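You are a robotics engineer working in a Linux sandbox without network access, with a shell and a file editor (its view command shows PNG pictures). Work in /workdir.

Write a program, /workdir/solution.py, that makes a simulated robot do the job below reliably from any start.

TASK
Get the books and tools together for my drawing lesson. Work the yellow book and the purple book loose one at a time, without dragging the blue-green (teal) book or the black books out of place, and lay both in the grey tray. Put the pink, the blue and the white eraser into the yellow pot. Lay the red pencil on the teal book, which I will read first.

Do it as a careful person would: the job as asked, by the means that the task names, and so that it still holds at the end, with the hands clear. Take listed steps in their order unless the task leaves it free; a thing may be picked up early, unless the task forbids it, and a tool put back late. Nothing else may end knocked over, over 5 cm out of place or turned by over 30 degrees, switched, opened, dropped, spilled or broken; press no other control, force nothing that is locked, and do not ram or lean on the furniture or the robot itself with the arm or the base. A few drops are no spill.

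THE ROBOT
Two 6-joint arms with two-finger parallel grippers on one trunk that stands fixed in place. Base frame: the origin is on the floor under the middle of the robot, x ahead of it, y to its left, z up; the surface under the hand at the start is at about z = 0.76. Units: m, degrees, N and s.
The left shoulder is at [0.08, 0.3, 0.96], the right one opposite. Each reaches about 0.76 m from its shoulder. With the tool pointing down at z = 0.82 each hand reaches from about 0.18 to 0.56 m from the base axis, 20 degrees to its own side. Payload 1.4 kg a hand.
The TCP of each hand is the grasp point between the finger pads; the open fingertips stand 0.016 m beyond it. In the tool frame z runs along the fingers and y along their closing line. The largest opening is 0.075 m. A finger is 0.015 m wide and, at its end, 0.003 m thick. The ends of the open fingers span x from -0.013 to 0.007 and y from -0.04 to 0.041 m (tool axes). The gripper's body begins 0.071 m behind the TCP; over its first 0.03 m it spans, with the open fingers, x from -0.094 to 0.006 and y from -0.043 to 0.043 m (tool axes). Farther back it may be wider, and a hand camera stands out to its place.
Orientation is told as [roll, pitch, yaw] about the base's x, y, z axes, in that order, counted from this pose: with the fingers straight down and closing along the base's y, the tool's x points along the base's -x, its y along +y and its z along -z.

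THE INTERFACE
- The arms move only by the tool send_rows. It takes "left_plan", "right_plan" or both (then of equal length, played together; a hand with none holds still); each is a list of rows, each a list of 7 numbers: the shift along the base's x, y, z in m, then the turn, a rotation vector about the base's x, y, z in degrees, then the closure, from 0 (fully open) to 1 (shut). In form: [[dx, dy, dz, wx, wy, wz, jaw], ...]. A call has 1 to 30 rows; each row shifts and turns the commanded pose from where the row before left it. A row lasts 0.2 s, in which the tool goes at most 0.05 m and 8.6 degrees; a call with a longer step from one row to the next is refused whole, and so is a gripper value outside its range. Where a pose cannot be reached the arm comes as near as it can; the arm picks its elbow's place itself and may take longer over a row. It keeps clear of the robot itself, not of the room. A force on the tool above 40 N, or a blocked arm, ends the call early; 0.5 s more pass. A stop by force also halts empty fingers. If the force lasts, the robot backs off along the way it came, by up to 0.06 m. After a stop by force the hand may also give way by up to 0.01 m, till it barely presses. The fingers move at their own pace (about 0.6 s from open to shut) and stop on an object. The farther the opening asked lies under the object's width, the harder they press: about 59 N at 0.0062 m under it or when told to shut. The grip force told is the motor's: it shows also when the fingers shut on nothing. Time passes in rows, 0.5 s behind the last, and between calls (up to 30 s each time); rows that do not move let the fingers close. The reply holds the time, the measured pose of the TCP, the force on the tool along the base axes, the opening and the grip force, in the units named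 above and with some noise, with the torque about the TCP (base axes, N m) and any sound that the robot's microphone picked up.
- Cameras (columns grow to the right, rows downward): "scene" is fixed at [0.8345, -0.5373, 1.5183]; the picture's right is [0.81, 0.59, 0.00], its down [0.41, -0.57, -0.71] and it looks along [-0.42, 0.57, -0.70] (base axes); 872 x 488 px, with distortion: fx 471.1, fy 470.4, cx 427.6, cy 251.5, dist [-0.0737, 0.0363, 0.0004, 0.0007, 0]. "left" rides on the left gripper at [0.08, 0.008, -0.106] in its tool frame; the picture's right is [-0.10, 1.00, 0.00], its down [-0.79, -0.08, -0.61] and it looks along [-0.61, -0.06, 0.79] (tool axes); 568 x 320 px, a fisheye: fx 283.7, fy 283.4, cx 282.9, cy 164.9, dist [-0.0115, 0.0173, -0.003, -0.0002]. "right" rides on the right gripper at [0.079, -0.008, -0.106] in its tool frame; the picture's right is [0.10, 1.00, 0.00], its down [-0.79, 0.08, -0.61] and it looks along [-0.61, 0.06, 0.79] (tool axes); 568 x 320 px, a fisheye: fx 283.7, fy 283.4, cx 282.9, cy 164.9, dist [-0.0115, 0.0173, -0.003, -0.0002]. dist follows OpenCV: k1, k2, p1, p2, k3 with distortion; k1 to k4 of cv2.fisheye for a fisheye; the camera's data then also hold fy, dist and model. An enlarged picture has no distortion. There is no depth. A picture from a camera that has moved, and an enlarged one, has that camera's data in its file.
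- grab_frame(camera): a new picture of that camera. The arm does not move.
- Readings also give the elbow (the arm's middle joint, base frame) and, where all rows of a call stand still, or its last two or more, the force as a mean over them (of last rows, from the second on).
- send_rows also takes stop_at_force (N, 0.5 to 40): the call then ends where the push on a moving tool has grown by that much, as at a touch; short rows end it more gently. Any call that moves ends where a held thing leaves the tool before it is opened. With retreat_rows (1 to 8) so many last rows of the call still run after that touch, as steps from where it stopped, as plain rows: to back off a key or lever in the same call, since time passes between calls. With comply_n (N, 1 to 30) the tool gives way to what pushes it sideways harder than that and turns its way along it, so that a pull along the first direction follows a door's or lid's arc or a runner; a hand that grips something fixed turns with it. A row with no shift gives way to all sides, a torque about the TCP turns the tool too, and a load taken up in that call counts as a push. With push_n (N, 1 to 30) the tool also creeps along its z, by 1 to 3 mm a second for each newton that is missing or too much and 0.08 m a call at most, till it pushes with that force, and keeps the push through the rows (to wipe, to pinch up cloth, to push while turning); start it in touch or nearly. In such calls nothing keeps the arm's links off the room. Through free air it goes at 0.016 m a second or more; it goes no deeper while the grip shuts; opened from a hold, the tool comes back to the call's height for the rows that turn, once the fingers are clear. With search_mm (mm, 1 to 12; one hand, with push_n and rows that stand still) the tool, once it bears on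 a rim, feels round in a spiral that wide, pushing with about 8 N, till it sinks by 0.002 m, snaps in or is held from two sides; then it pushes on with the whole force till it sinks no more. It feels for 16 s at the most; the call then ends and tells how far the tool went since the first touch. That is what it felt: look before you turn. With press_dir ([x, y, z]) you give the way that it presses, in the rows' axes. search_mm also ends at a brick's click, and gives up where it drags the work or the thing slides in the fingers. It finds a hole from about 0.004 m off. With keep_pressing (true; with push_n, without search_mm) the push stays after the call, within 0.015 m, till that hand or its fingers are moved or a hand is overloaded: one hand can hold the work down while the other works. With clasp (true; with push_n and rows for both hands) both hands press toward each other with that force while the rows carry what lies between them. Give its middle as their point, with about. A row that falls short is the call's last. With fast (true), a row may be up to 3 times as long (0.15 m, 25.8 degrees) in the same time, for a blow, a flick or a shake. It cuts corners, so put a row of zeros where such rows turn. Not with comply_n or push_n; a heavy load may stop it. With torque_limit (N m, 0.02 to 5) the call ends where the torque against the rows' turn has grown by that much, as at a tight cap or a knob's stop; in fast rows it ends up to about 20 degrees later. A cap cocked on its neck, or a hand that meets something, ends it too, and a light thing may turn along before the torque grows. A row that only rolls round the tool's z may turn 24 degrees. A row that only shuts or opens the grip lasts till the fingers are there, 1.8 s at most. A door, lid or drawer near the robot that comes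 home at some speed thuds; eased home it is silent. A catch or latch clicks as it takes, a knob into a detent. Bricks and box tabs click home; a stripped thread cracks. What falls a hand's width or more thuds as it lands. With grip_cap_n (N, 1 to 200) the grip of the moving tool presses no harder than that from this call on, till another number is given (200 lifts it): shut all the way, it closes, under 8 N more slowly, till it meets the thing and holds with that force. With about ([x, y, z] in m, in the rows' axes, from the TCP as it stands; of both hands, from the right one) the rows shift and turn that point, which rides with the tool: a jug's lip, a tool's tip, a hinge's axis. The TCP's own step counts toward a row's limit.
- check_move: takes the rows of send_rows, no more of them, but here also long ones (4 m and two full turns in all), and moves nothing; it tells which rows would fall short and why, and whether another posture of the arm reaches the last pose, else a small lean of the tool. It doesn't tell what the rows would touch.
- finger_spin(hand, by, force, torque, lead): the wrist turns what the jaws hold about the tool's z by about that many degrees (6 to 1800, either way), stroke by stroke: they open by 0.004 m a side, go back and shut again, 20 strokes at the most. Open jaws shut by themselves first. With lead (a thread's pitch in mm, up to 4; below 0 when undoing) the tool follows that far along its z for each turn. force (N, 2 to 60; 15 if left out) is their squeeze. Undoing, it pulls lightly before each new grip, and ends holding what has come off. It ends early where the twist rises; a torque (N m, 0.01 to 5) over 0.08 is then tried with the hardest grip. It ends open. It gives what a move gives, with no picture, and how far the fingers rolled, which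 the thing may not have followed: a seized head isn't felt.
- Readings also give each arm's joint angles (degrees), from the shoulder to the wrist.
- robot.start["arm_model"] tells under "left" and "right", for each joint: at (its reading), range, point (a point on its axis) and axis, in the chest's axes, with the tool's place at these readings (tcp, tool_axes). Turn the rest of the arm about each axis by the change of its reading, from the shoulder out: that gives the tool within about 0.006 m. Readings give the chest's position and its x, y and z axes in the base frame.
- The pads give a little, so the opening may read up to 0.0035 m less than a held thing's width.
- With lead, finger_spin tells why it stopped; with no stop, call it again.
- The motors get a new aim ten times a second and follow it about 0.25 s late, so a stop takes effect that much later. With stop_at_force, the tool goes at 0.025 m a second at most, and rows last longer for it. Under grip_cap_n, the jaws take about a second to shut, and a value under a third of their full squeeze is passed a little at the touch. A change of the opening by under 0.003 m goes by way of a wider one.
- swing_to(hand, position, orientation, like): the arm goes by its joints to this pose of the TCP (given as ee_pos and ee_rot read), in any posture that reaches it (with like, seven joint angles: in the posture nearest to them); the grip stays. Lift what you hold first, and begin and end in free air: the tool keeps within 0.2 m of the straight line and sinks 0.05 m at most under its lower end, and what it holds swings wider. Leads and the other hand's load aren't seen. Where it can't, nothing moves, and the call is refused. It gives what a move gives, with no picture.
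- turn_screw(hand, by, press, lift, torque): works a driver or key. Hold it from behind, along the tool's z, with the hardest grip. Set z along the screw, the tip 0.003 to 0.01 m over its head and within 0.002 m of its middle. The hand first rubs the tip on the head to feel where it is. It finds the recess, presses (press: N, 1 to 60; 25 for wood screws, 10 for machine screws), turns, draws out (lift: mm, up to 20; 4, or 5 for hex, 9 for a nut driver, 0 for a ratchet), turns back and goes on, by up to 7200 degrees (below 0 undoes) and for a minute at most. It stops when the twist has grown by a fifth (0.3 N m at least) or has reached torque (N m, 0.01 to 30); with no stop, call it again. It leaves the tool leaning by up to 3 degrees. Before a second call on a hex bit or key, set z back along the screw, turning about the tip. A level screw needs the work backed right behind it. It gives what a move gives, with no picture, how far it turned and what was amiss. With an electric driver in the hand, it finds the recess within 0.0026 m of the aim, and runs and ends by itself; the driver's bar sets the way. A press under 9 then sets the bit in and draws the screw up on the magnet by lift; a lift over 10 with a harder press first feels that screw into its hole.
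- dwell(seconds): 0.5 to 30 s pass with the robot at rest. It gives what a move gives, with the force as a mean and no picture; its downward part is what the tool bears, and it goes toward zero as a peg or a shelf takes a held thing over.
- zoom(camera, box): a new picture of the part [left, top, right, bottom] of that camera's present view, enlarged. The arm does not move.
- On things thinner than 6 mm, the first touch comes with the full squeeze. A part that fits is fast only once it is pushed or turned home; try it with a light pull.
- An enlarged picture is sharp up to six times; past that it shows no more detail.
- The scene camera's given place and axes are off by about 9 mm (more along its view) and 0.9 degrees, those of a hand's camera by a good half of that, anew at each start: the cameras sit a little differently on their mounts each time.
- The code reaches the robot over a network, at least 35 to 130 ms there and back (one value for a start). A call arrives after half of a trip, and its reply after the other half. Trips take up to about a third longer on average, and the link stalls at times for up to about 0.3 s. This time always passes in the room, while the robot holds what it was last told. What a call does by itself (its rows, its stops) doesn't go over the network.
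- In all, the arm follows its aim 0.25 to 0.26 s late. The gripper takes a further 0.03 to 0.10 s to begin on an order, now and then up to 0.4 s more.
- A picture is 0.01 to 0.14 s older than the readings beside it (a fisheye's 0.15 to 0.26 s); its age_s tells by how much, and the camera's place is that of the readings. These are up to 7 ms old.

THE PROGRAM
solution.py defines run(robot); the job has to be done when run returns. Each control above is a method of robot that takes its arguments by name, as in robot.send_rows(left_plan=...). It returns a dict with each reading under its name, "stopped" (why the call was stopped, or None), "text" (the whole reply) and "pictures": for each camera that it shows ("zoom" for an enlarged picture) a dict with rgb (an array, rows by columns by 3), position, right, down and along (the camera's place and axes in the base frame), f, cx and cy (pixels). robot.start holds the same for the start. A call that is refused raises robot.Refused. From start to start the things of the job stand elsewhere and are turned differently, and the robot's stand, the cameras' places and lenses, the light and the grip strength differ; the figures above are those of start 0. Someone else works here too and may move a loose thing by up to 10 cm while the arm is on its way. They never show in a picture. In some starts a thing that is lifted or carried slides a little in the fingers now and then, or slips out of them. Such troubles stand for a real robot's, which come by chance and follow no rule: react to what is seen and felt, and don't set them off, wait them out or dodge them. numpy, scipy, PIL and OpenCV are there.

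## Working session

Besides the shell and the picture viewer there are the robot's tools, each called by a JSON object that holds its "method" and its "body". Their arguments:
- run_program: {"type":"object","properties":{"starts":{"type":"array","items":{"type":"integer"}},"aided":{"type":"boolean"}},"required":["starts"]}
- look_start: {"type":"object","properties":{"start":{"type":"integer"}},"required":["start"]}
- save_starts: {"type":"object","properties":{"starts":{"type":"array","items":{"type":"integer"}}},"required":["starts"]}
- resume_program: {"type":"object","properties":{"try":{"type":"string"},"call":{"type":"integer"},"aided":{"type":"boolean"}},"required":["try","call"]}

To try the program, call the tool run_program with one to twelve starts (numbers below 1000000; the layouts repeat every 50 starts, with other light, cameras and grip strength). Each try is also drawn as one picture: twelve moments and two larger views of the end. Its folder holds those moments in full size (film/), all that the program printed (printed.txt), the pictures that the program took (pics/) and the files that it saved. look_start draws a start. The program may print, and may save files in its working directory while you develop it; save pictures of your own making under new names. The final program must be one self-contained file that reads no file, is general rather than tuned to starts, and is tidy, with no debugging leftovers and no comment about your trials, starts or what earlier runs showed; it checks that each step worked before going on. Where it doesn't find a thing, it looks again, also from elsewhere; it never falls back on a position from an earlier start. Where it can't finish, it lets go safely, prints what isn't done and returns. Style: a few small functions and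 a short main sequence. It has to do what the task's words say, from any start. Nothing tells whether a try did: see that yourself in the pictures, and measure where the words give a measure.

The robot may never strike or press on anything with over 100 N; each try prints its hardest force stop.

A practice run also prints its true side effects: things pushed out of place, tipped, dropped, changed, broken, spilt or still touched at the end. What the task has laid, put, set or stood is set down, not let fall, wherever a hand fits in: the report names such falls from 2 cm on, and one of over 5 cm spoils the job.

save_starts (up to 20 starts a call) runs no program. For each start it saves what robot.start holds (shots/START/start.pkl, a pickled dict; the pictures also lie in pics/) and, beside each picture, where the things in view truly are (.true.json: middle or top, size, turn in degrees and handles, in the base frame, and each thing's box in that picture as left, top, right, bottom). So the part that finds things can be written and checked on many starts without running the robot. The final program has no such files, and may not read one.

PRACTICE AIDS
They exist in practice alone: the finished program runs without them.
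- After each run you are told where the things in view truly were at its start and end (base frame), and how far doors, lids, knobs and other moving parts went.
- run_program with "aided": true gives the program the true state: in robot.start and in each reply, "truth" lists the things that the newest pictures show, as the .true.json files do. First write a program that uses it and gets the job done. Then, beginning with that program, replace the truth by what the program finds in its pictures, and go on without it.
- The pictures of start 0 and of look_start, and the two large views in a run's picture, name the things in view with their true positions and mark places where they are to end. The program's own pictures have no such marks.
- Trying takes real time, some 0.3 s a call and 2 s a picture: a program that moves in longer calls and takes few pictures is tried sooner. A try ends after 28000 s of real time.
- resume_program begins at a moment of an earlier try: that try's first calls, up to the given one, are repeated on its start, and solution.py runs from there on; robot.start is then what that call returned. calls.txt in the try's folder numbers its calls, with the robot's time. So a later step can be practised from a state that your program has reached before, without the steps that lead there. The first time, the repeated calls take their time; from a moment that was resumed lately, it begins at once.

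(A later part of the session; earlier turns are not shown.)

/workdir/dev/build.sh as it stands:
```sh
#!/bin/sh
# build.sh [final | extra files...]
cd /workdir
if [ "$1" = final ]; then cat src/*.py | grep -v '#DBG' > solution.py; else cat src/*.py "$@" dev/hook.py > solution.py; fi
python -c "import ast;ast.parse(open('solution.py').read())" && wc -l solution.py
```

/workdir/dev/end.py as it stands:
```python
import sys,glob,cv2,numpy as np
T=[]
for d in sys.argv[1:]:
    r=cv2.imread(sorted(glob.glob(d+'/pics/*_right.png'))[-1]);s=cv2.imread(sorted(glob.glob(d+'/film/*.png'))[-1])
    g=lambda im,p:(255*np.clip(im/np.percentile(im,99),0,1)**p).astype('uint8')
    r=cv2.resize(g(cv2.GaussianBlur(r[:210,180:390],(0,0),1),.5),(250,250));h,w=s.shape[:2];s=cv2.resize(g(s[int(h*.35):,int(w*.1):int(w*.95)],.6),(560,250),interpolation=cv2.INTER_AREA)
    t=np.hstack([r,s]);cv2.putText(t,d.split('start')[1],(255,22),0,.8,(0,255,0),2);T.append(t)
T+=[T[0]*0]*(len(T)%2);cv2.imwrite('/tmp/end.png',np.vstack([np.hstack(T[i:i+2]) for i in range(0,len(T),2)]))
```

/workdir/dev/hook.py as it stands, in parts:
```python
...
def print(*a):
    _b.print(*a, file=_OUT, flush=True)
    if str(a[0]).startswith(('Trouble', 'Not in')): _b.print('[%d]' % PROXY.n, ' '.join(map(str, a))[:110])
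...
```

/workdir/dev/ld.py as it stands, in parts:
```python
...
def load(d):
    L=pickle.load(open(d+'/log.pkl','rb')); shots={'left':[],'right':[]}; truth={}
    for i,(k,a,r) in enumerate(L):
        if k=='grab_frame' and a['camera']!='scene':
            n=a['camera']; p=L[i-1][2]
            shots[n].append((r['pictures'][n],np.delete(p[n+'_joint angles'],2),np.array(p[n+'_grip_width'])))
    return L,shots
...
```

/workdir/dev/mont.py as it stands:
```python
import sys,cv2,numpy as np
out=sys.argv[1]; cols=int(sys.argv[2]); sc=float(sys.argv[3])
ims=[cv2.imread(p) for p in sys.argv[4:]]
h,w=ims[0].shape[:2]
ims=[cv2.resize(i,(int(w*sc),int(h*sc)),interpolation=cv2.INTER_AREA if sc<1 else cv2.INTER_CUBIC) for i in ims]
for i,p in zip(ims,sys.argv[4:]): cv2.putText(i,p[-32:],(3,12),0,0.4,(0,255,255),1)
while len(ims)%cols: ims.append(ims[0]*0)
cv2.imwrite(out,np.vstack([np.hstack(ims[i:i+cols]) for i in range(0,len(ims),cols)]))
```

```bash
cd /workdir; python - <<'E'
import pickle
L=pickle.load(open('runs/032_start189/log.pkl','rb'));i=-1
for k,a,r in L:
    if k=='note':continue
    i+=1
    if 19<i<28:
        p=[t for t in r.get('truth',[]) if t['name']=='two B pencil']
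        print(i,k,r.get('left_ee_pos'),r.get('left_grip_width'),p and (p[0]['centre'],p[0]['foot_top_z']),[l for l in r['text'].split('\n') if 'sound' in l or 'heard' in l])
E
ls runs/032_start189; grep -h "deep" runs/025_start6[78]/out.txt | cut -c1-170;  grep -h "\] out" runs/025_start67/out.txt | cut -c1-200
```

```text
20 send_rows [0.3239, -0.042, 0.7848] 0.0068 ([0.329, -0.032, 0.764], [0.76, 0.767]) []
21 send_rows [0.3222, -0.0358, 0.8352] 0.0068 ([0.325, -0.028, 0.814], [0.809, 0.818]) []
22 check_move None None ([0.325, -0.028, 0.814], [0.809, 0.818]) []
23 send_rows [0.5881, 0.1849, 0.9475] 0.0068 ([0.586, 0.184, 0.927], [0.923, 0.932]) []
24 send_rows [0.5881, 0.1851, 0.9474] 0.0198 ([0.599, 0.184, 0.866], [0.862, 0.869]) []
25 send_rows [0.198, 0.5337, 0.9906] 0.0198 ([0.599, 0.184, 0.866], [0.862, 0.869]) []
26 send_rows [0.198, 0.5337, 0.9906] 0.0198 ([0.599, 0.184, 0.866], [0.862, 0.869]) []
27 send_rows [0.1979, 0.5337, 0.9905] 0.0198 ([0.599, 0.184, 0.866], [0.862, 0.869]) []
calls.txt
film
film.png
log.pkl
out.txt
pics
printed.txt
solution.py
   [193] deep [-0.  0. 32.] rows 3 w 0.0225 f [0.0, 0.8, 0.4] | pink eraser [0.396, -0.103, 0.825] [0.812, 0.838]
   [227] deep [ 0. -1. 32.] rows 3 w 0.0175 f [0.3, 0.2, 1.6] | blue eraser [0.394, -0.103, 0.825] [0.812, 0.838]
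   [265] deep [-1. -1. 31.] rows 7 w 0.0195 f [-0.3, 1.1, 2.1] | white eraser [0.408, -0.096, 0.828] [0.822, 0.834]
   [189] deep [ 0. -0. 32.] rows 7 w 0.0235 f [0.9, -0.2, 2.0] | pink eraser [0.357, -0.137, 0.821] [0.803, 0.838]
   [226] deep [ 1. -0. 32.] rows 3 w 0.0174 f [-0.7, 0.7, 1.5] | blue eraser [0.356, -0.137, 0.822] [0.809, 0.834]
   [260] deep [-0. -1. 32.] rows 7 w 0.0194 f [-0.7, 0.9, 2.6] | white eraser [0.357, -0.136, 0.821] [0.815, 0.827]
   [106] out rows 6 w 0.0488 f [2.9, 0.0, -1.4]
   [155] out rows 6 w 0.0485 f [1.2, 0.9, -1.6]
   [198] out rows 10 w 0.0000 f [0.7, -0.1, -2.3] | pink eraser [0.395, -0.104, 0.771] [0.765, 0.778]
   [232] out rows 11 w 0.0000 f [-0.4, -0.2, -2.3] | blue eraser [0.4, -0.1, 0.783] [0.778, 0.789]
   [270] out rows 10 w 0.0000 f [0.1, -0.7, -2.8] | white eraser [0.414, -0.117, 0.783] [0.765, 0.802]
```

```bash
cd /workdir && dev/build.sh final; awk 'length>120' solution.py; cp solution.py /tmp/solution_033.py
```

```text
948 solution.py
```

{"method": "run_program", "body": {"starts": [201,205,217,224,225,226,227,229,231,235,238,239]}}

```text
start 201: the program ran to its end; ended at 534 s after 309 calls; force stops 0; side effects: none; picture: runs/033_start201/film.png
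truly, at the start (base frame, m): book middle [0.62, 0.222, 0.913], turned 5.0 degrees; drawing tray middle [0.67, -0.1, 0.792], turned 0.0 degrees; book middle [0.64, 0.222, 0.879], turned 5.0 degrees; big eraser middle [0.46, -0.074, 0.766], turned 101.0 degrees; pencil pot middle [0.48, -0.255, 0.81], turned -3.0 degrees; eraser middle [0.369, -0.212, 0.766], turned 44.0 degrees; small eraser middle [0.405, -0.301, 0.765], turned 123.0 degrees; two B pencil middle [0.428, 0.105, 0.764], turned 142.0 degrees; book middle [0.66, 0.23, 0.845], turned 5.0 degrees; book middle [0.68, 0.226, 0.811], turned 5.0 degrees; book middle [0.68, 0.23, 0.777], turned 5.0 degrees; hard pencil middle [0.7, -0.35, 0.764], turned -8.0 degrees; soft pencil middle [0.695, -0.385, 0.764], turned 3.0 degrees; shavings drawer middle [0.766, -0.515, 0.781], slid to 0.0 (shut 0.0, open 0.05)
truly, at the end (base frame, m): book middle [0.698, -0.096, 0.781], turned -171.0 degrees; drawing tray middle [0.67, -0.1, 0.792], turned 0.0 degrees; book middle [0.694, -0.096, 0.815], turned -170.0 degrees; pencil pot middle [0.481, -0.255, 0.81], turned -3.0 degrees; two B pencil middle [0.653, 0.223, 0.866], turned -91.0 degrees; book middle [0.66, 0.23, 0.845], turned 4.0 degrees
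truly, parts that move: shavings drawer slides from 0 (shut) to 50 (open) mm: 0 at the start, 0 to 0 on the way, 0 at the end; eraser drawer slides from 0 (shut) to 320 (open) mm: 0 at the start, 0 to 0 on the way, 0 at the end; instrument drawer slides from 0 (shut) to 320 (open) mm: 0 at the start, 0 to 0 on the way, 0 at the end; lamp head turns from -25 (shut) to 20 (open) degrees: 0 at the start, 0 to 0 on the way, 0 at the end; lamp switch turns from -10 (shut) to 10 (open) degrees: 10 at the start, 10 to 10 on the way, 10 at the end; sharpener crank turns from 0 (shut) to 360 (open) degrees: 0 at the start, 0 to 0 on the way, 0 at the end
Not in its place: nothing

start 205: the program ran to its end; ended at 518 s after 295 calls; force stops 0; side effects: none; picture: runs/033_start205/film.png
truly, at the start (base frame, m): book middle [0.57, 0.222, 0.913], turned 5.0 degrees; drawing tray middle [0.62, -0.1, 0.792], turned 0.0 degrees; book middle [0.59, 0.222, 0.879], turned 5.0 degrees; big eraser middle [0.401, 0.081, 0.766], turned -119.0 degrees; pencil pot middle [0.42, -0.198, 0.81], turned -105.0 degrees; eraser middle [0.4, -0.285, 0.766], turned 59.0 degrees; small eraser middle [0.31, -0.244, 0.765], turned -22.0 degrees; two B pencil middle [0.32, -0.045, 0.764], turned 72.0 degrees; book middle [0.61, 0.23, 0.845], turned 5.0 degrees; book middle [0.63, 0.226, 0.811], turned 5.0 degrees; book middle [0.63, 0.23, 0.777], turned 5.0 degrees; hard pencil middle [0.65, -0.35, 0.764], turned -8.0 degrees; soft pencil middle [0.645, -0.385, 0.764], turned 3.0 degrees; shavings drawer middle [0.716, -0.515, 0.781], slid to 0.0 (shut 0.0, open 0.05); sharpener crank middle [0.72, -0.584, 0.819], turned to 0.0 degrees (shut 0.0, open 360.0)
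truly, at the end (base frame, m): book middle [0.653, -0.087, 0.781], turned -173.0 degrees; drawing tray middle [0.62, -0.1, 0.792], turned 0.0 degrees; book middle [0.652, -0.092, 0.815], turned -175.0 degrees; pencil pot middle [0.42, -0.198, 0.81], turned -105.0 degrees; two B pencil middle [0.603, 0.228, 0.866], turned 60.0 degrees; book middle [0.61, 0.23, 0.845], turned 4.0 degrees
truly, parts that move: shavings drawer slides from 0 (shut) to 50 (open) mm: 0 at the start, 0 to 0 on the way, 0 at the end; sharpener crank turns from 0 (shut) to 360 (open) degrees: 0 at the start, 0 to 0 on the way, 0 at the end; eraser drawer slides from 0 (shut) to 320 (open) mm: 0 at the start, 0 to 0 on the way, 0 at the end; instrument drawer slides from 0 (shut) to 320 (open) mm: 0 at the start, 0 to 0 on the way, 0 at the end; lamp head turns from -25 (shut) to 20 (open) degrees: 0 at the start, 0 to 0 on the way, 0 at the end; lamp switch turns from -10 (shut) to 10 (open) degrees: 10 at the start, 10 to 10 on the way, 10 at the end; pencil drawer slides from 0 (shut) to 320 (open) mm: 0 at the start, 0 to 0 on the way, 0 at the end
Not in its place: nothing

start 217: the program ran to its end; ended at 535 s after 310 calls; force stops 0; side effects: none; picture: runs/033_start217/film.png
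truly, at the start (base frame, m): book middle [0.57, 0.272, 0.913], turned 5.0 degrees; drawing tray middle [0.62, -0.05, 0.792], turned 0.0 degrees; book middle [0.59, 0.272, 0.879], turned 5.0 degrees; big eraser middle [0.446, 0.124, 0.766], turned -174.0 degrees; pencil pot middle [0.397, -0.099, 0.81], turned -65.0 degrees; eraser middle [0.305, -0.15, 0.766], turned -179.0 degrees; small eraser middle [0.426, -0.288, 0.765], turned -64.0 degrees; two B pencil middle [0.365, 0.081, 0.764], turned 69.0 degrees; book middle [0.61, 0.28, 0.845], turned 5.0 degrees; book middle [0.63, 0.276, 0.811], turned 5.0 degrees; book middle [0.63, 0.28, 0.777], turned 5.0 degrees; soft pencil middle [0.645, -0.335, 0.764], turned 3.0 degrees; hard pencil middle [0.65, -0.3, 0.764], turned -8.0 degrees; shavings drawer middle [0.716, -0.465, 0.781], slid to 0.0 (shut 0.0, open 0.05)
truly, at the end (base frame, m): book middle [0.652, -0.042, 0.781], turned -172.0 degrees; drawing tray middle [0.62, -0.05, 0.792], turned 0.0 degrees; book middle [0.648, -0.044, 0.815], turned -172.0 degrees; big eraser middle [0.397, -0.089, 0.771], turned -179.0 degrees; pencil pot middle [0.397, -0.099, 0.81], turned -65.0 degrees; two B pencil middle [0.591, 0.286, 0.866], turned 120.0 degrees; book middle [0.61, 0.28, 0.845], turned 4.0 degrees
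truly, parts that move: shavings drawer slides from 0 (shut) to 50 (open) mm: 0 at the start, 0 to 0 on the way, 0 at the end; eraser drawer slides from 0 (shut) to 320 (open) mm: 0 at the start, 0 to 0 on the way, 0 at the end; sharpener crank turns from 0 (shut) to 360 (open) degrees: 0 at the start, 0 to 0 on the way, 0 at the end; instrument drawer slides from 0 (shut) to 320 (open) mm: 0 at the start, 0 to 0 on the way, 0 at the end; lamp head turns from -25 (shut) to 20 (open) degrees: 0 at the start, 0 to 0 on the way, 0 at the end
Not in its place: nothing

start 224: the program ran to its end; ended at 577 s after 328 calls; force stops 0; side effects: none; picture: runs/033_start224/film.png
truly, at the start (base frame, m): book middle [0.57, 0.172, 0.913], turned 5.0 degrees; drawing tray middle [0.62, -0.15, 0.792], turned 0.0 degrees; book middle [0.59, 0.172, 0.879], turned 5.0 degrees; big eraser middle [0.453, 0.054, 0.766], turned 71.0 degrees; pencil pot middle [0.356, -0.19, 0.81], turned 22.0 degrees; eraser middle [0.403, -0.295, 0.766], turned -72.0 degrees; small eraser middle [0.397, -0.382, 0.765], turned -118.0 degrees; two B pencil middle [0.402, -0.034, 0.764], turned 83.0 degrees; book middle [0.61, 0.18, 0.845], turned 5.0 degrees; book middle [0.63, 0.176, 0.811], turned 5.0 degrees; book middle [0.63, 0.18, 0.777], turned 5.0 degrees; hard pencil middle [0.65, -0.4, 0.764], turned -8.0 degrees; soft pencil middle [0.645, -0.435, 0.764], turned 3.0 degrees; shavings drawer middle [0.716, -0.565, 0.781], slid to 0.0 (shut 0.0, open 0.05)
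truly, at the end (base frame, m): book middle [0.658, -0.144, 0.781], turned -174.0 degrees; drawing tray middle [0.62, -0.15, 0.792], turned 0.0 degrees; book middle [0.647, -0.147, 0.815], turned -176.0 degrees; pencil pot middle [0.356, -0.19, 0.81], turned 22.0 degrees; two B pencil middle [0.596, 0.176, 0.866], turned -90.0 degrees; book middle [0.61, 0.18, 0.845], turned 4.0 degrees
truly, parts that move: shavings drawer slides from 0 (shut) to 50 (open) mm: 0 at the start, 0 to 0 on the way, 0 at the end; eraser drawer slides from 0 (shut) to 320 (open) mm: 0 at the start, 0 to 0 on the way, 0 at the end; instrument drawer slides from 0 (shut) to 320 (open) mm: 0 at the start, 0 to 0 on the way, 0 at the end; lamp head turns from -25 (shut) to 20 (open) degrees: 0 at the start, 0 to 0 on the way, 0 at the end; lamp switch turns from -10 (shut) to 10 (open) degrees: 10 at the start, 10 to 10 on the way, 10 at the end; pencil drawer slides from 0 (shut) to 320 (open) mm: 0 at the start, 0 to 0 on the way, 0 at the end; sharpener crank turns from 0 (shut) to 360 (open) degrees: 0 at the start, 0 to 0 on the way, 0 at the end
Trouble: the pink eraser is not in the fingers
Not in its place: nothing

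start 225: the program ran to its end; ended at 522 s after 304 calls; force stops 0; side effects: none; picture: runs/033_start225/film.png
truly, at the start (base frame, m): book middle [0.57, 0.222, 0.913], turned 5.0 degrees; drawing tray middle [0.62, -0.1, 0.792], turned 0.0 degrees; book middle [0.59, 0.222, 0.879], turned 5.0 degrees; big eraser middle [0.37, 0.106, 0.766], turned -133.0 degrees; pencil pot middle [0.394, -0.17, 0.81], turned -174.0 degrees; eraser middle [0.398, -0.342, 0.766], turned 27.0 degrees; small eraser middle [0.341, -0.384, 0.765], turned 4.0 degrees; two B pencil middle [0.367, -0.035, 0.764], turned -91.0 degrees; book middle [0.61, 0.23, 0.845], turned 5.0 degrees; book middle [0.63, 0.226, 0.811], turned 5.0 degrees; book middle [0.63, 0.23, 0.777], turned 5.0 degrees; hard pencil middle [0.65, -0.35, 0.764], turned -8.0 degrees; soft pencil middle [0.645, -0.385, 0.764], turned 3.0 degrees; shavings drawer middle [0.716, -0.515, 0.781], slid to 0.0 (shut 0.0, open 0.05); sharpener crank middle [0.72, -0.584, 0.819], turned to 0.0 degrees (shut 0.0, open 360.0)
truly, at the end (base frame, m): book middle [0.649, -0.092, 0.781], turned -174.0 degrees; drawing tray middle [0.62, -0.1, 0.792], turned 0.0 degrees; book middle [0.646, -0.096, 0.815], turned -176.0 degrees; pencil pot middle [0.394, -0.17, 0.81], turned -174.0 degrees; two B pencil middle [0.6, 0.222, 0.866], turned -60.0 degrees; book middle [0.61, 0.23, 0.845], turned 4.0 degrees
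truly, parts that move: shavings drawer slides from 0 (shut) to 50 (open) mm: 0 at the start, 0 to 0 on the way, 0 at the end; sharpener crank turns from 0 (shut) to 360 (open) degrees: 0 at the start, 0 to 0 on the way, 0 at the end; eraser drawer slides from 0 (shut) to 320 (open) mm: 0 at the start, 0 to 0 on the way, 0 at the end; instrument drawer slides from 0 (shut) to 320 (open) mm: 0 at the start, 0 to 0 on the way, 0 at the end; lamp head turns from -25 (shut) to 20 (open) degrees: 0 at the start, 0 to 0 on the way, 0 at the end; lamp switch turns from -10 (shut) to 10 (open) degrees: 10 at the start, 10 to 10 on the way, 10 at the end; pencil drawer slides from 0 (shut) to 320 (open) mm: 0 at the start, 0 to 0 on the way, 0 at the end
Not in its place: nothing

start 226: the program ran to its end; ended at 542 s after 308 calls; force stops 0; side effects: none; picture: runs/033_start226/film.png
truly, at the start (base frame, m): book middle [0.57, 0.222, 0.913], turned 5.0 degrees; drawing tray middle [0.62, -0.1, 0.792], turned 0.0 degrees; book middle [0.59, 0.222, 0.879], turned 5.0 degrees; big eraser middle [0.38, -0.021, 0.766], turned 112.0 degrees; pencil pot middle [0.425, -0.114, 0.81], turned -2.0 degrees; eraser middle [0.34, -0.298, 0.766], turned 167.0 degrees; small eraser middle [0.373, -0.215, 0.765], turned 92.0 degrees; two B pencil middle [0.428, 0.088, 0.764], turned -58.0 degrees; book middle [0.61, 0.23, 0.845], turned 5.0 degrees; book middle [0.63, 0.226, 0.811], turned 5.0 degrees; book middle [0.63, 0.23, 0.777], turned 5.0 degrees; hard pencil middle [0.65, -0.35, 0.764], turned -8.0 degrees; soft pencil middle [0.645, -0.385, 0.764], turned 3.0 degrees; shavings drawer middle [0.716, -0.515, 0.781], slid to 0.0 (shut 0.0, open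 0.05); sharpener crank middle [0.72, -0.584, 0.819], turned to 0.0 degrees (shut 0.0, open 360.0)
truly, at the end (base frame, m): book middle [0.657, -0.089, 0.781], turned -178.0 degrees; drawing tray middle [0.62, -0.1, 0.792], turned 0.0 degrees; book middle [0.651, -0.095, 0.815], turned 178.0 degrees; pencil pot middle [0.426, -0.114, 0.81], turned -2.0 degrees; two B pencil middle [0.597, 0.228, 0.866], turned 89.0 degrees; book middle [0.61, 0.23, 0.845], turned 4.0 degrees
truly, parts that move: shavings drawer slides from 0 (shut) to 50 (open) mm: 0 at the start, 0 to 0 on the way, 0 at the end; sharpener crank turns from 0 (shut) to 360 (open) degrees: 0 at the start, 0 to 0 on the way, 0 at the end; eraser drawer slides from 0 (shut) to 320 (open) mm: 0 at the start, 0 to 0 on the way, 0 at the end; instrument drawer slides from 0 (shut) to 320 (open) mm: 0 at the start, 0 to 0 on the way, 0 at the end; lamp head turns from -25 (shut) to 20 (open) degrees: 0 at the start, 0 to 0 on the way, 0 at the end; lamp switch turns from -10 (shut) to 10 (open) degrees: 10 at the start, 10 to 10 on the way, 10 at the end; pencil drawer slides from 0 (shut) to 320 (open) mm: 0 at the start, 0 to 0 on the way, 0 at the end
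Not in its place: nothing

start 227: the program ran to its end; ended at 566 s after 326 calls; force stops 1, the hardest at 40 N; side effects: none; picture: runs/033_start227/film.png
truly, at the start (base frame, m): book middle [0.57, 0.222, 0.913], turned 5.0 degrees; drawing tray middle [0.62, -0.1, 0.792], turned 0.0 degrees; book middle [0.59, 0.222, 0.879], turned 5.0 degrees; big eraser middle [0.405, -0.018, 0.766], turned -134.0 degrees; pencil pot middle [0.335, -0.152, 0.81], turned -92.0 degrees; eraser middle [0.306, -0.24, 0.766], turned -126.0 degrees; small eraser middle [0.454, -0.28, 0.765], turned -68.0 degrees; two B pencil middle [0.312, 0.098, 0.764], turned -76.0 degrees; book middle [0.61, 0.23, 0.845], turned 5.0 degrees; book middle [0.63, 0.226, 0.811], turned 5.0 degrees; book middle [0.63, 0.23, 0.777], turned 5.0 degrees; hard pencil middle [0.65, -0.35, 0.764], turned -8.0 degrees; soft pencil middle [0.645, -0.385, 0.764], turned 3.0 degrees; shavings drawer middle [0.716, -0.515, 0.781], slid to 0.0 (shut 0.0, open 0.05); sharpener crank middle [0.72, -0.584, 0.819], turned to 0.0 degrees (shut 0.0, open 360.0)
truly, at the end (base frame, m): book middle [0.653, -0.086, 0.781], turned 179.0 degrees; drawing tray middle [0.62, -0.1, 0.792], turned 0.0 degrees; book middle [0.649, -0.095, 0.815], turned 175.0 degrees; pencil pot middle [0.335, -0.152, 0.81], turned -93.0 degrees; two B pencil middle [0.599, 0.227, 0.866], turned -120.0 degrees; book middle [0.61, 0.23, 0.845], turned -43.0 degrees
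truly, parts that move: shavings drawer slides from 0 (shut) to 50 (open) mm: 0 at the start, 0 to 0 on the way, 0 at the end; sharpener crank turns from 0 (shut) to 360 (open) degrees: 0 at the start, 0 to 0 on the way, 0 at the end; eraser drawer slides from 0 (shut) to 320 (open) mm: 0 at the start, 0 to 0 on the way, 0 at the end; instrument drawer slides from 0 (shut) to 320 (open) mm: 0 at the start, 0 to 0 on the way, 0 at the end; lamp switch turns from -10 (shut) to 10 (open) degrees: 10 at the start, 10 to 10 on the way, 10 at the end; pencil drawer slides from 0 (shut) to 320 (open) mm: 0 at the start, 0 to 0 on the way, 0 at the end
Trouble: stopped in row 6 (right hand): the force on the tool passed its limit at 40 N (the readings are from after the stop); the commanded pose is now the measured one
Not in its place: nothing

start 229: the program ran to its end; ended at 877 s after 514 calls; force stops 0; side effects: none; picture: runs/033_start229/film.png
truly, at the start (base frame, m): book middle [0.57, 0.172, 0.913], turned 5.0 degrees; drawing tray middle [0.597, -0.145, 0.792], turned 6.0 degrees; book middle [0.59, 0.172, 0.879], turned 5.0 degrees; big eraser middle [0.407, 0.069, 0.766], turned 1.0 degrees; pencil pot middle [0.329, -0.217, 0.81], turned 19.0 degrees; eraser middle [0.489, -0.419, 0.766], turned 81.0 degrees; small eraser middle [0.304, -0.41, 0.765], turned 135.0 degrees; two B pencil middle [0.379, -0.051, 0.764], turned -149.0 degrees; book middle [0.61, 0.18, 0.845], turned 5.0 degrees; book middle [0.63, 0.176, 0.811], turned 5.0 degrees; book middle [0.63, 0.18, 0.777], turned 5.0 degrees; hard pencil middle [0.65, -0.4, 0.764], turned -8.0 degrees; soft pencil middle [0.645, -0.435, 0.764], turned 3.0 degrees; shavings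 drawer middle [0.716, -0.565, 0.781], slid to 0.0 (shut 0.0, open 0.05)
truly, at the end (base frame, m): book middle [0.855, -0.006, 0.779], turned 2.0 degrees; drawing tray middle [0.597, -0.145, 0.792], turned 6.0 degrees; book middle [0.59, 0.172, 0.879], turned 7.0 degrees; pencil pot middle [0.329, -0.217, 0.81], turned 19.0 degrees; two B pencil middle [0.379, -0.051, 0.764], turned -149.0 degrees; book middle [0.61, 0.18, 0.845], turned 6.0 degrees
truly, parts that move: shavings drawer slides from 0 (shut) to 50 (open) mm: 0 at the start, 0 to 0 on the way, 0 at the end; eraser drawer slides from 0 (shut) to 320 (open) mm: 0 at the start, 0 to 0 on the way, 0 at the end; instrument drawer slides from 0 (shut) to 320 (open) mm: 0 at the start, 0 to 0 on the way, 0 at the end; lamp switch turns from -10 (shut) to 10 (open) degrees: 10 at the start, 10 to 10 on the way, 10 at the end; lamp head turns from -25 (shut) to 20 (open) degrees: 0 at the start, 0 to 0 on the way, 0 at the end; pencil drawer slides from 0 (shut) to 320 (open) mm: 0 at the start, 0 to 0 on the way, 0 at the end; sharpener crank turns from 0 (shut) to 360 (open) degrees: 0 at the start, 0 to 0 on the way, 0 at the end
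Trouble: the book slipped out of the fingers
Trouble: the yellow book is not to be seen
Trouble: the yellow book is not to be seen
Trouble: the yellow book is not to be seen
Trouble: the yellow book is not to be seen
Trouble: the yellow book is not to be seen
Trouble: the yellow book is not to be seen
Not in its place: yellow book, purple book, red pencil

start 231: the program ran to its end; ended at 565 s after 308 calls; force stops 0; side effects: none; picture: runs/033_start231/film.png
truly, at the start (base frame, m): book middle [0.57, 0.272, 0.913], turned 5.0 degrees; drawing tray middle [0.62, -0.05, 0.792], turned 0.0 degrees; book middle [0.59, 0.272, 0.879], turned 5.0 degrees; big eraser middle [0.412, 0.078, 0.766], turned -36.0 degrees; pencil pot middle [0.409, -0.093, 0.81], turned -63.0 degrees; eraser middle [0.388, -0.307, 0.766], turned -54.0 degrees; small eraser middle [0.31, -0.202, 0.765], turned -31.0 degrees; two B pencil middle [0.342, 0.138, 0.764], turned -164.0 degrees; book middle [0.61, 0.28, 0.845], turned 5.0 degrees; book middle [0.63, 0.276, 0.811], turned 5.0 degrees; book middle [0.63, 0.28, 0.777], turned 5.0 degrees; soft pencil middle [0.645, -0.335, 0.764], turned 3.0 degrees; hard pencil middle [0.65, -0.3, 0.764], turned -8.0 degrees; shavings drawer middle [0.716, -0.465, 0.781], slid to 0.0 (shut 0.0, open 0.05)
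truly, at the end (base frame, m): book middle [0.663, -0.042, 0.781], turned -176.0 degrees; drawing tray middle [0.622, -0.05, 0.792], turned 0.0 degrees; book middle [0.653, -0.046, 0.815], turned -178.0 degrees; pencil pot middle [0.408, -0.093, 0.81], turned -63.0 degrees; two B pencil middle [0.597, 0.279, 0.866], turned -61.0 degrees; book middle [0.61, 0.28, 0.845], turned 4.0 degrees
truly, parts that move: shavings drawer slides from 0 (shut) to 50 (open) mm: 0 at the start, 0 to 0 on the way, 0 at the end; eraser drawer slides from 0 (shut) to 320 (open) mm: 0 at the start, 0 to 0 on the way, 0 at the end; sharpener crank turns from 0 (shut) to 360 (open) degrees: 0 at the start, 0 to 0 on the way, 0 at the end; instrument drawer slides from 0 (shut) to 320 (open) mm: 0 at the start, 0 to 0 on the way, 0 at the end; lamp head turns from -25 (shut) to 20 (open) degrees: 0 at the start, 0 to 0 on the way, 0 at the end
Not in its place: nothing

start 235: the program ran to its end; ended at 542 s after 300 calls; force stops 0; side effects: none; picture: runs/033_start235/film.png
truly, at the start (base frame, m): book middle [0.57, 0.222, 0.913], turned 5.0 degrees; drawing tray middle [0.62, -0.1, 0.792], turned 0.0 degrees; book middle [0.59, 0.222, 0.879], turned 5.0 degrees; big eraser middle [0.4, 0.074, 0.766], turned -168.0 degrees; pencil pot middle [0.38, -0.135, 0.81], turned 52.0 degrees; eraser middle [0.424, -0.38, 0.766], turned -118.0 degrees; small eraser middle [0.362, -0.253, 0.765], turned 177.0 degrees; two B pencil middle [0.318, 0.016, 0.764], turned -98.0 degrees; book middle [0.61, 0.23, 0.845], turned 5.0 degrees; book middle [0.63, 0.226, 0.811], turned 5.0 degrees; book middle [0.63, 0.23, 0.777], turned 5.0 degrees; hard pencil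 middle [0.65, -0.35, 0.764], turned -8.0 degrees; soft pencil middle [0.645, -0.385, 0.764], turned 3.0 degrees; shavings drawer middle [0.716, -0.515, 0.781], slid to 0.0 (shut 0.0, open 0.05); sharpener crank middle [0.72, -0.584, 0.819], turned to 0.0 degrees (shut 0.0, open 360.0)
truly, at the end (base frame, m): book middle [0.654, -0.091, 0.781], turned -173.0 degrees; drawing tray middle [0.62, -0.1, 0.792], turned 0.0 degrees; book middle [0.651, -0.094, 0.815], turned -174.0 degrees; pencil pot middle [0.38, -0.135, 0.81], turned 52.0 degrees; two B pencil middle [0.599, 0.227, 0.866], turned 60.0 degrees; book middle [0.61, 0.23, 0.845], turned 4.0 degrees
truly, parts that move: shavings drawer slides from 0 (shut) to 50 (open) mm: 0 at the start, 0 to 0 on the way, 0 at the end; sharpener crank turns from 0 (shut) to 360 (open) degrees: 0 at the start, 0 to 0 on the way, 0 at the end; eraser drawer slides from 0 (shut) to 320 (open) mm: 0 at the start, 0 to 0 on the way, 0 at the end; instrument drawer slides from 0 (shut) to 320 (open) mm: 0 at the start, 0 to 0 on the way, 0 at the end; lamp head turns from -25 (shut) to 20 (open) degrees: 0 at the start, 0 to 0 on the way, 0 at the end; lamp switch turns from -10 (shut) to 10 (open) degrees: 10 at the start, 10 to 10 on the way, 10 at the end; pencil drawer slides from 0 (shut) to 320 (open) mm: 0 at the start, 0 to 0 on the way, 0 at the end
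Not in its place: nothing

start 238: the program ran to its end; ended at 588 s after 331 calls; force stops 0; side effects: none; picture: runs/033_start238/film.png
truly, at the start (base frame, m): book middle [0.57, 0.272, 0.913], turned 5.0 degrees; drawing tray middle [0.62, -0.05, 0.792], turned 0.0 degrees; book middle [0.59, 0.272, 0.879], turned 5.0 degrees; big eraser middle [0.469, 0.182, 0.766], turned -36.0 degrees; pencil pot middle [0.413, -0.089, 0.81], turned 162.0 degrees; eraser middle [0.335, -0.298, 0.766], turned 91.0 degrees; small eraser middle [0.372, -0.317, 0.765], turned -73.0 degrees; two B pencil middle [0.41, 0.058, 0.764], turned -26.0 degrees; book middle [0.61, 0.28, 0.845], turned 5.0 degrees; book middle [0.63, 0.276, 0.811], turned 5.0 degrees; book middle [0.63, 0.28, 0.777], turned 5.0 degrees; soft pencil middle [0.645, -0.335, 0.764], turned 3.0 degrees; hard pencil middle [0.65, -0.3, 0.764], turned -8.0 degrees; shavings drawer middle [0.716, -0.465, 0.781], slid to 0.0 (shut 0.0, open 0.05)
truly, at the end (base frame, m): book middle [0.651, -0.047, 0.781], turned -178.0 degrees; drawing tray middle [0.62, -0.05, 0.792], turned 0.0 degrees; book middle [0.644, -0.049, 0.815], turned -179.0 degrees; pencil pot middle [0.414, -0.089, 0.81], turned 162.0 degrees; two B pencil middle [0.596, 0.278, 0.866], turned 89.0 degrees; book middle [0.61, 0.28, 0.845], turned 4.0 degrees
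truly, parts that move: shavings drawer slides from 0 (shut) to 50 (open) mm: 0 at the start, 0 to 0 on the way, 0 at the end; eraser drawer slides from 0 (shut) to 320 (open) mm: 0 at the start, 0 to 0 on the way, 0 at the end; sharpener crank turns from 0 (shut) to 360 (open) degrees: 0 at the start, 0 to 0 on the way, 0 at the end; instrument drawer slides from 0 (shut) to 320 (open) mm: 0 at the start, 0 to 0 on the way, 0 at the end; lamp head turns from -25 (shut) to 20 (open) degrees: 0 at the start, 0 to 0 on the way, 0 at the end
Not in its place: nothing

start 239: the program ran to its end; ended at 599 s after 331 calls; force stops 0; side effects: none; picture: runs/033_start239/film.png
truly, at the start (base frame, m): book middle [0.57, 0.172, 0.913], turned 5.0 degrees; drawing tray middle [0.674, -0.129, 0.792], turned 84.0 degrees; book middle [0.59, 0.172, 0.879], turned 5.0 degrees; big eraser middle [0.434, 0.007, 0.766], turned -109.0 degrees; pencil pot middle [0.385, -0.199, 0.81], turned 52.0 degrees; eraser middle [0.378, -0.305, 0.766], turned -16.0 degrees; small eraser middle [0.354, -0.411, 0.765], turned -106.0 degrees; two B pencil middle [0.33, -0.032, 0.764], turned 66.0 degrees; book middle [0.61, 0.18, 0.845], turned 5.0 degrees; book middle [0.63, 0.176, 0.811], turned 5.0 degrees; book middle [0.63, 0.18, 0.777], turned 5.0 degrees; hard pencil middle [0.65, -0.4, 0.764], turned -8.0 degrees; soft pencil middle [0.645, -0.435, 0.764], turned 3.0 degrees; shavings drawer middle [0.716, -0.565, 0.781], slid to 0.0 (shut 0.0, open 0.05)
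truly, at the end (base frame, m): book middle [0.709, -0.133, 0.781], turned -169.0 degrees; drawing tray middle [0.674, -0.129, 0.792], turned 84.0 degrees; book middle [0.703, -0.13, 0.815], turned -163.0 degrees; pencil pot middle [0.385, -0.199, 0.81], turned 52.0 degrees; two B pencil middle [0.595, 0.185, 0.866], turned 91.0 degrees; book middle [0.61, 0.18, 0.845], turned 4.0 degrees
truly, parts that move: shavings drawer slides from 0 (shut) to 50 (open) mm: 0 at the start, 0 to 0 on the way, 0 at the end; eraser drawer slides from 0 (shut) to 320 (open) mm: 0 at the start, 0 to 0 on the way, 0 at the end; instrument drawer slides from 0 (shut) to 320 (open) mm: 0 at the start, 0 to 0 on the way, 0 at the end; lamp head turns from -25 (shut) to 20 (open) degrees: 0 at the start, 0 to 0 on the way, 0 at the end; lamp switch turns from -10 (shut) to 10 (open) degrees: 10 at the start, 10 to 10 on the way, 10 at the end; pencil drawer slides from 0 (shut) to 320 (open) mm: 0 at the start, 0 to 0 on the way, 0 at the end; sharpener crank turns from 0 (shut) to 360 (open) degrees: 0 at the start, 0 to 0 on the way, 0 at the end
Not in its place: nothing
```

```bash
cd /workdir; sed -n 84,112p runs/033_start229/calls.txt | tr '\n' ';'; ls runs/033_start229/film; grep -n -B6 -A2 swing runs/033_start227/calls.txt | tr '\n' ';'; python dev/mont.py /tmp/m.png 2 0.8 $(ls runs/033_start229/film/*.png | sed -n '2,5p')
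```

```text
84 151.0 s dwell;85 151.1 s grab_frame;86 153.9 s send_rows;87 155.0 s dwell;88 155.1 s grab_frame;89 160.1 s send_rows;90 162.7 s send_rows;91 164.4 s send_rows;92 165.6 s send_rows;93 168.0 s send_rows;94 169.2 s send_rows;95 173.7 s send_rows;96 174.8 s dwell;97 175.6 s swing_to;98 177.4 s send_rows;99 179.3 s send_rows;100 184.8 s send_rows;101 189.2 s send_rows;102 190.3 s dwell;103 190.3 s grab_frame;104 193.2 s send_rows;105 194.2 s dwell;106 194.3 s grab_frame;107 199.2 s send_rows;108 200.3 s dwell;109 200.4 s grab_frame;110 203.2 s send_rows;111 204.3 s dwell;112 204.3 s grab_frame;00_0s.png
01_35s.png
02_59s.png
03_117s.png
04_169s.png
05_210s.png
06_292s.png
07_365s.png
08_504s.png
09_692s.png
10_772s.png
11_877s.png
244-244 423.9 s dwell;245-245 424.0 s grab_frame;246-246 426.1 s send_rows;247-247 427.2 s send_rows;248-248 428.8 s send_rows;249-249 429.9 s dwell;250:250 430.6 s swing_to;251-251 432.4 s send_rows;252-252 434.4 s send_rows;
```

View /tmp/m.png

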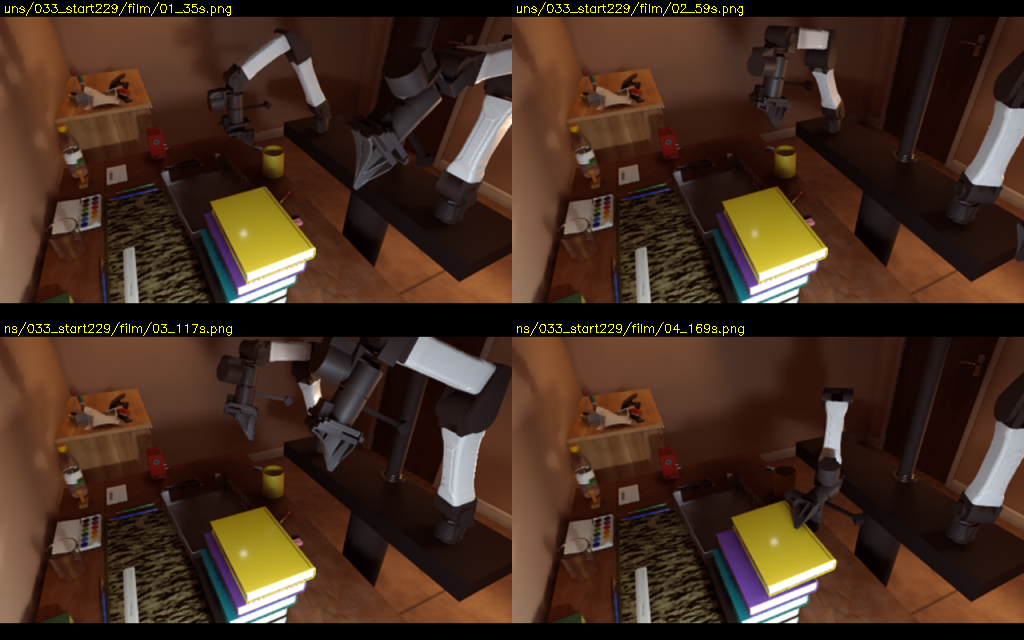

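```bash
cd /workdir && python dev/mont.py /tmp/m.png 2 1 runs/033_start229/film/05*.png runs/033_start229/film/11*.png; grep -l "slipped\|left the tool" runs/0[12]*/out.txt runs/0[123]*/printed.txt 2>/dev/null | sort -u | tr '\n' ' '; grep -h "left the tool" runs/0[12]*/out.txt runs/01*/printed.txt | cut -c1-140 | sort | uniq | head -30
```

```text
runs/017_start11/printed.txt runs/019_start28/printed.txt runs/022_start3/printed.txt runs/022_start7/printed.txt runs/023_start88/out.txt runs/023_start88/printed.txt runs/024_start51/out.txt runs/024_start51/printed.txt runs/026_start138/printed.txt runs/027_start150/printed.txt runs/027_start178/printed.txt runs/031_start204/printed.txt runs/033_start229/printed.txt   ! 207 send_rows ['stopped in row 7 (right hand): the held thing left the tool; the commanded pose is now the measured one']
  ! 211 send_rows ['stopped in row 2 (right hand): the held thing left the tool; the commanded pose is now the measured one']
  ! 97 send_rows ['stopped in row 18 (right hand): the held thing left the tool; the commanded pose is now the measured one']
  ! 98 send_rows ['stopped in row 13 (right hand): the held thing left the tool; the commanded pose is now the measured one']
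Trouble: stopped in row 18 (right hand): the held thing left the tool; the commanded pose is now the measured one
Trouble: stopped in row 7 (right hand): the held thing left the tool; the commanded pose is now the measured one
Trouble: the right arm was stopped: stopped in row 13 (right hand): the held thing left the tool; the commanded pose is now the measured one
Trouble: the right arm was stopped: stopped in row 2 (right hand): the held thing left the tool; the commanded pose is now the measured one
```

View /tmp/m.png

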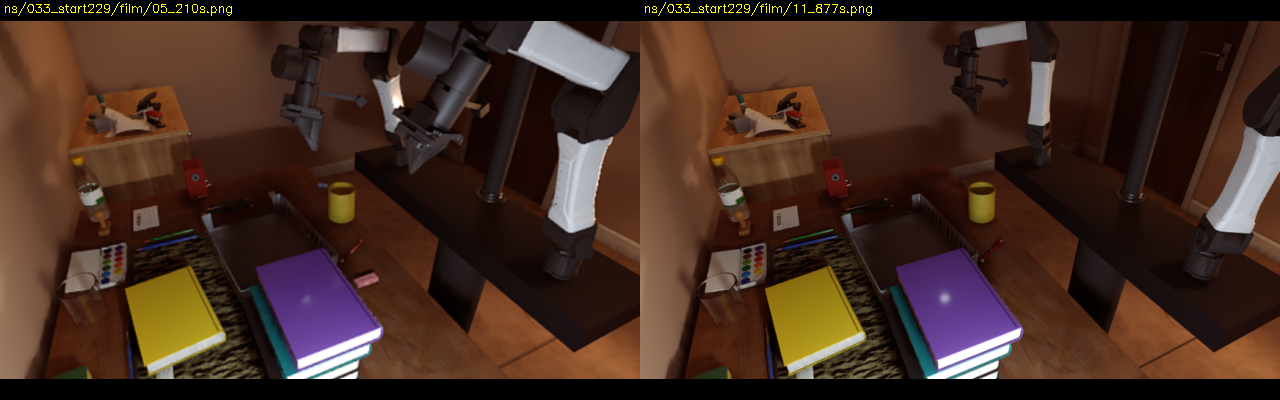

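```bash
cd /workdir && grep -H "slipped\|left the tool" runs/02[67]*/printed.txt | cut -c1-120; for r in 026_start138 027_start150 027_start178; do grep swing runs/$r/calls.txt | tr '\n' ' '; echo $r; done; cat > dev/t23.py <<'E'
import pickle,glob,numpy as np
R=[]
for d in sorted(glob.glob('runs/01[79]_*')+glob.glob('runs/02[2-58]_*')):
    try:L=[x for x in pickle.load(open(d+'/log.pkl','rb')) if x[0]!='note']
    except Exception as e: continue
    for i in range(1,len(L)):
        k,a,r=L[i];p=L[i-1][2]
        if k=='send_rows' and 'right_plan' in a and 'right_grip_width' in p and .029<p['right_grip_width']<.04 and p['right_grasp_force']>25:
            P=np.array(a['right_plan'])
            if P[-1,6]==1 and abs(P[:,1].sum())>.12:
                R.append((p['right_grasp_force'],d[5:],i,len(P),p['right_grip_width'],r['right_grip_width'],round(r['t']-p['t'],1),(r['stopped'] or '')[:50]))
R.sort();print(len(R),'forces',np.percentile([r[0] for r in R],[0,10,25,50,75,90,100]))
for r in R[:5]+[r for r in R if r[-1]]:print(r)
print('rows',np.bincount([r[3] for r in R]))
E
python dev/t23.py
```

```text
runs/026_start138/printed.txt:Trouble: stopped in row 8 (right hand): the held thing left the tool; the commanded pose i
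runs/027_start150/printed.txt:Trouble: the book slipped out of the fingers
runs/027_start178/printed.txt:Trouble: stopped in row 7 (right hand): the held thing left the tool; the commanded pose i
runs/027_start178/printed.txt:Trouble: stopped in row 8 (right hand): the held thing left the tool; the commanded pose i
231 435.4 s swing_to 026_start138
101 180.8 s swing_to 203 395.6 s swing_to 027_start150
181 340.3 s swing_to 275 491.5 s swing_to 027_start178
91 forces [47.8 51.1 53.2 55.1 57.8 58.7 60. ]
(47.8, '025_start72', 116, 28, 0.0371, 0.0339, 6.2, '')
(48.0, '025_start72', 181, 24, 0.0368, 0.0339, 5.4, '')
(48.1, '023_start88', 148, 27, 0.0358, 0.0339, 6.0, '')
(48.9, '025_start70', 144, 30, 0.0357, 0.0338, 6.6, '')
(50.2, '023_start80', 97, 29, 0.0357, 0.0338, 6.5, '')
(57.5, '024_start51', 97, 28, 0.0354, 0.0, 4.1, 'stopped in row 18 (right hand): the held thing lef')
(57.8, '022_start3', 97, 29, 0.0354, 0.0, 3.7, 'stopped in row 16 (right hand): the held thing lef')
(58.2, '017_start11', 98, 19, 0.0351, 0.0, 3.1, 'stopped in row 13 (right hand): the held thing lef')
(58.6, '024_start50', 145, 29, 0.036, 0.034, 7.0, 'stopped in row 29 (right hand): the arm was blocke')
rows [ 0  0  0  0  0  0  0  0  0  0  0  0  0  0  0  0  0  0  0  3  0  0  1  2
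  4  4  3 14 26 13 21]
```

```bash
cd /workdir && grep -B4 -A2 "! .*passed its limit" runs/02[2-5]*/out.txt | cut -c1-220; sed -n 232,262p runs/033_start227/calls.txt | tr '\n' ';'; python dev/end.py runs/033_start*; python -c "
import cv2;i=cv2.imread('/tmp/end.png');cv2.imwrite('/tmp/end.png',cv2.resize(i,None,fx=.75,fy=.75,interpolation=cv2.INTER_AREA))"
```

```text
runs/024_start60/out.txt-   [82] let go rows 6 w 0.0616 f [2.4, 5.6, -0.4] | yellow book [0.546, 0.266, 0.913] [0.896, 0.93]
runs/024_start60/out.txt-   [88] seen yellow book 0.70 [0.546 0.262 0.93 ] 91.9 err [-0. -4.  0.]
runs/024_start60/out.txt-   [93] at edge rows 9 w 0.0616 f [-4.3, -5.2, 1.6]
runs/024_start60/out.txt-   [95] down rows 28 w 0.0339 f [-6.6, -2.2, -2.4] | yellow book [0.638, -0.045, 0.825] [0.764, 0.887]
runs/024_start60/out.txt:  ! 99 send_rows ['stopped in row 3 (right hand): the force on the tool passed its limit at 40 N (the readings are from after the stop); the commanded pose is now the measured one']
runs/024_start60/out.txt-Trouble: stopped in row 3 (right hand): the force on the tool passed its limit at 40 N (the readings are from after the stop); the commanded pose is now the measured one
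runs/024_start60/out.txt-   [101] trouble rows 5 w 0.0742 f [-0.5, 0.3, 0.6] | yellow book [0.661, -0.04, 0.781] [0.764, 0.798]
232 406.8 s send_rows;233 409.4 s send_rows;234 410.5 s dwell;235 410.5 s grab_frame;236 413.3 s send_rows;237 414.4 s dwell;238 414.4 s grab_frame;239 417.1 s send_rows;240 418.1 s dwell;241 418.1 s grab_frame;242 419.1 s check_move;243 422.9 s send_rows;244 423.9 s dwell;245 424.0 s grab_frame;246 426.1 s send_rows;247 427.2 s send_rows;248 428.8 s send_rows;249 429.9 s dwell;250 430.6 s swing_to;251 432.4 s send_rows;252 434.4 s send_rows;253 439.4 s send_rows;254 444.8 s send_rows;255 445.9 s dwell;256 445.9 s grab_frame;257 448.7 s send_rows;258 449.8 s dwell;259 449.8 s grab_frame;260 452.4 s send_rows;261 453.5 s dwell;262 453.6 s grab_frame;
```

View /tmp/end.png

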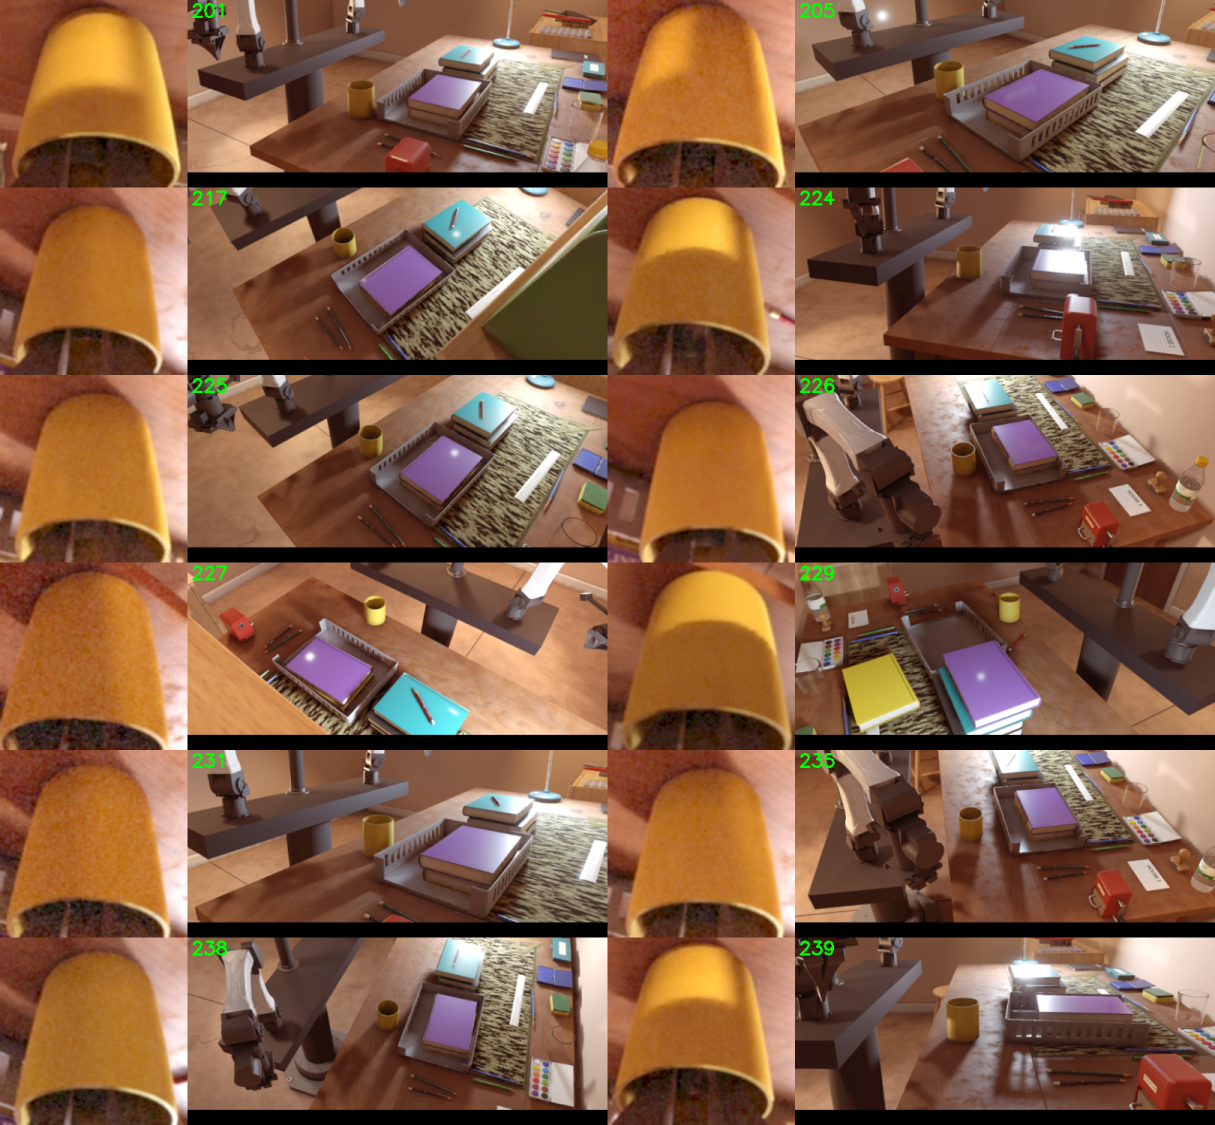

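```bash
cd /workdir && cmp solution.py /tmp/solution_033.py && echo same
```

```text
same
```

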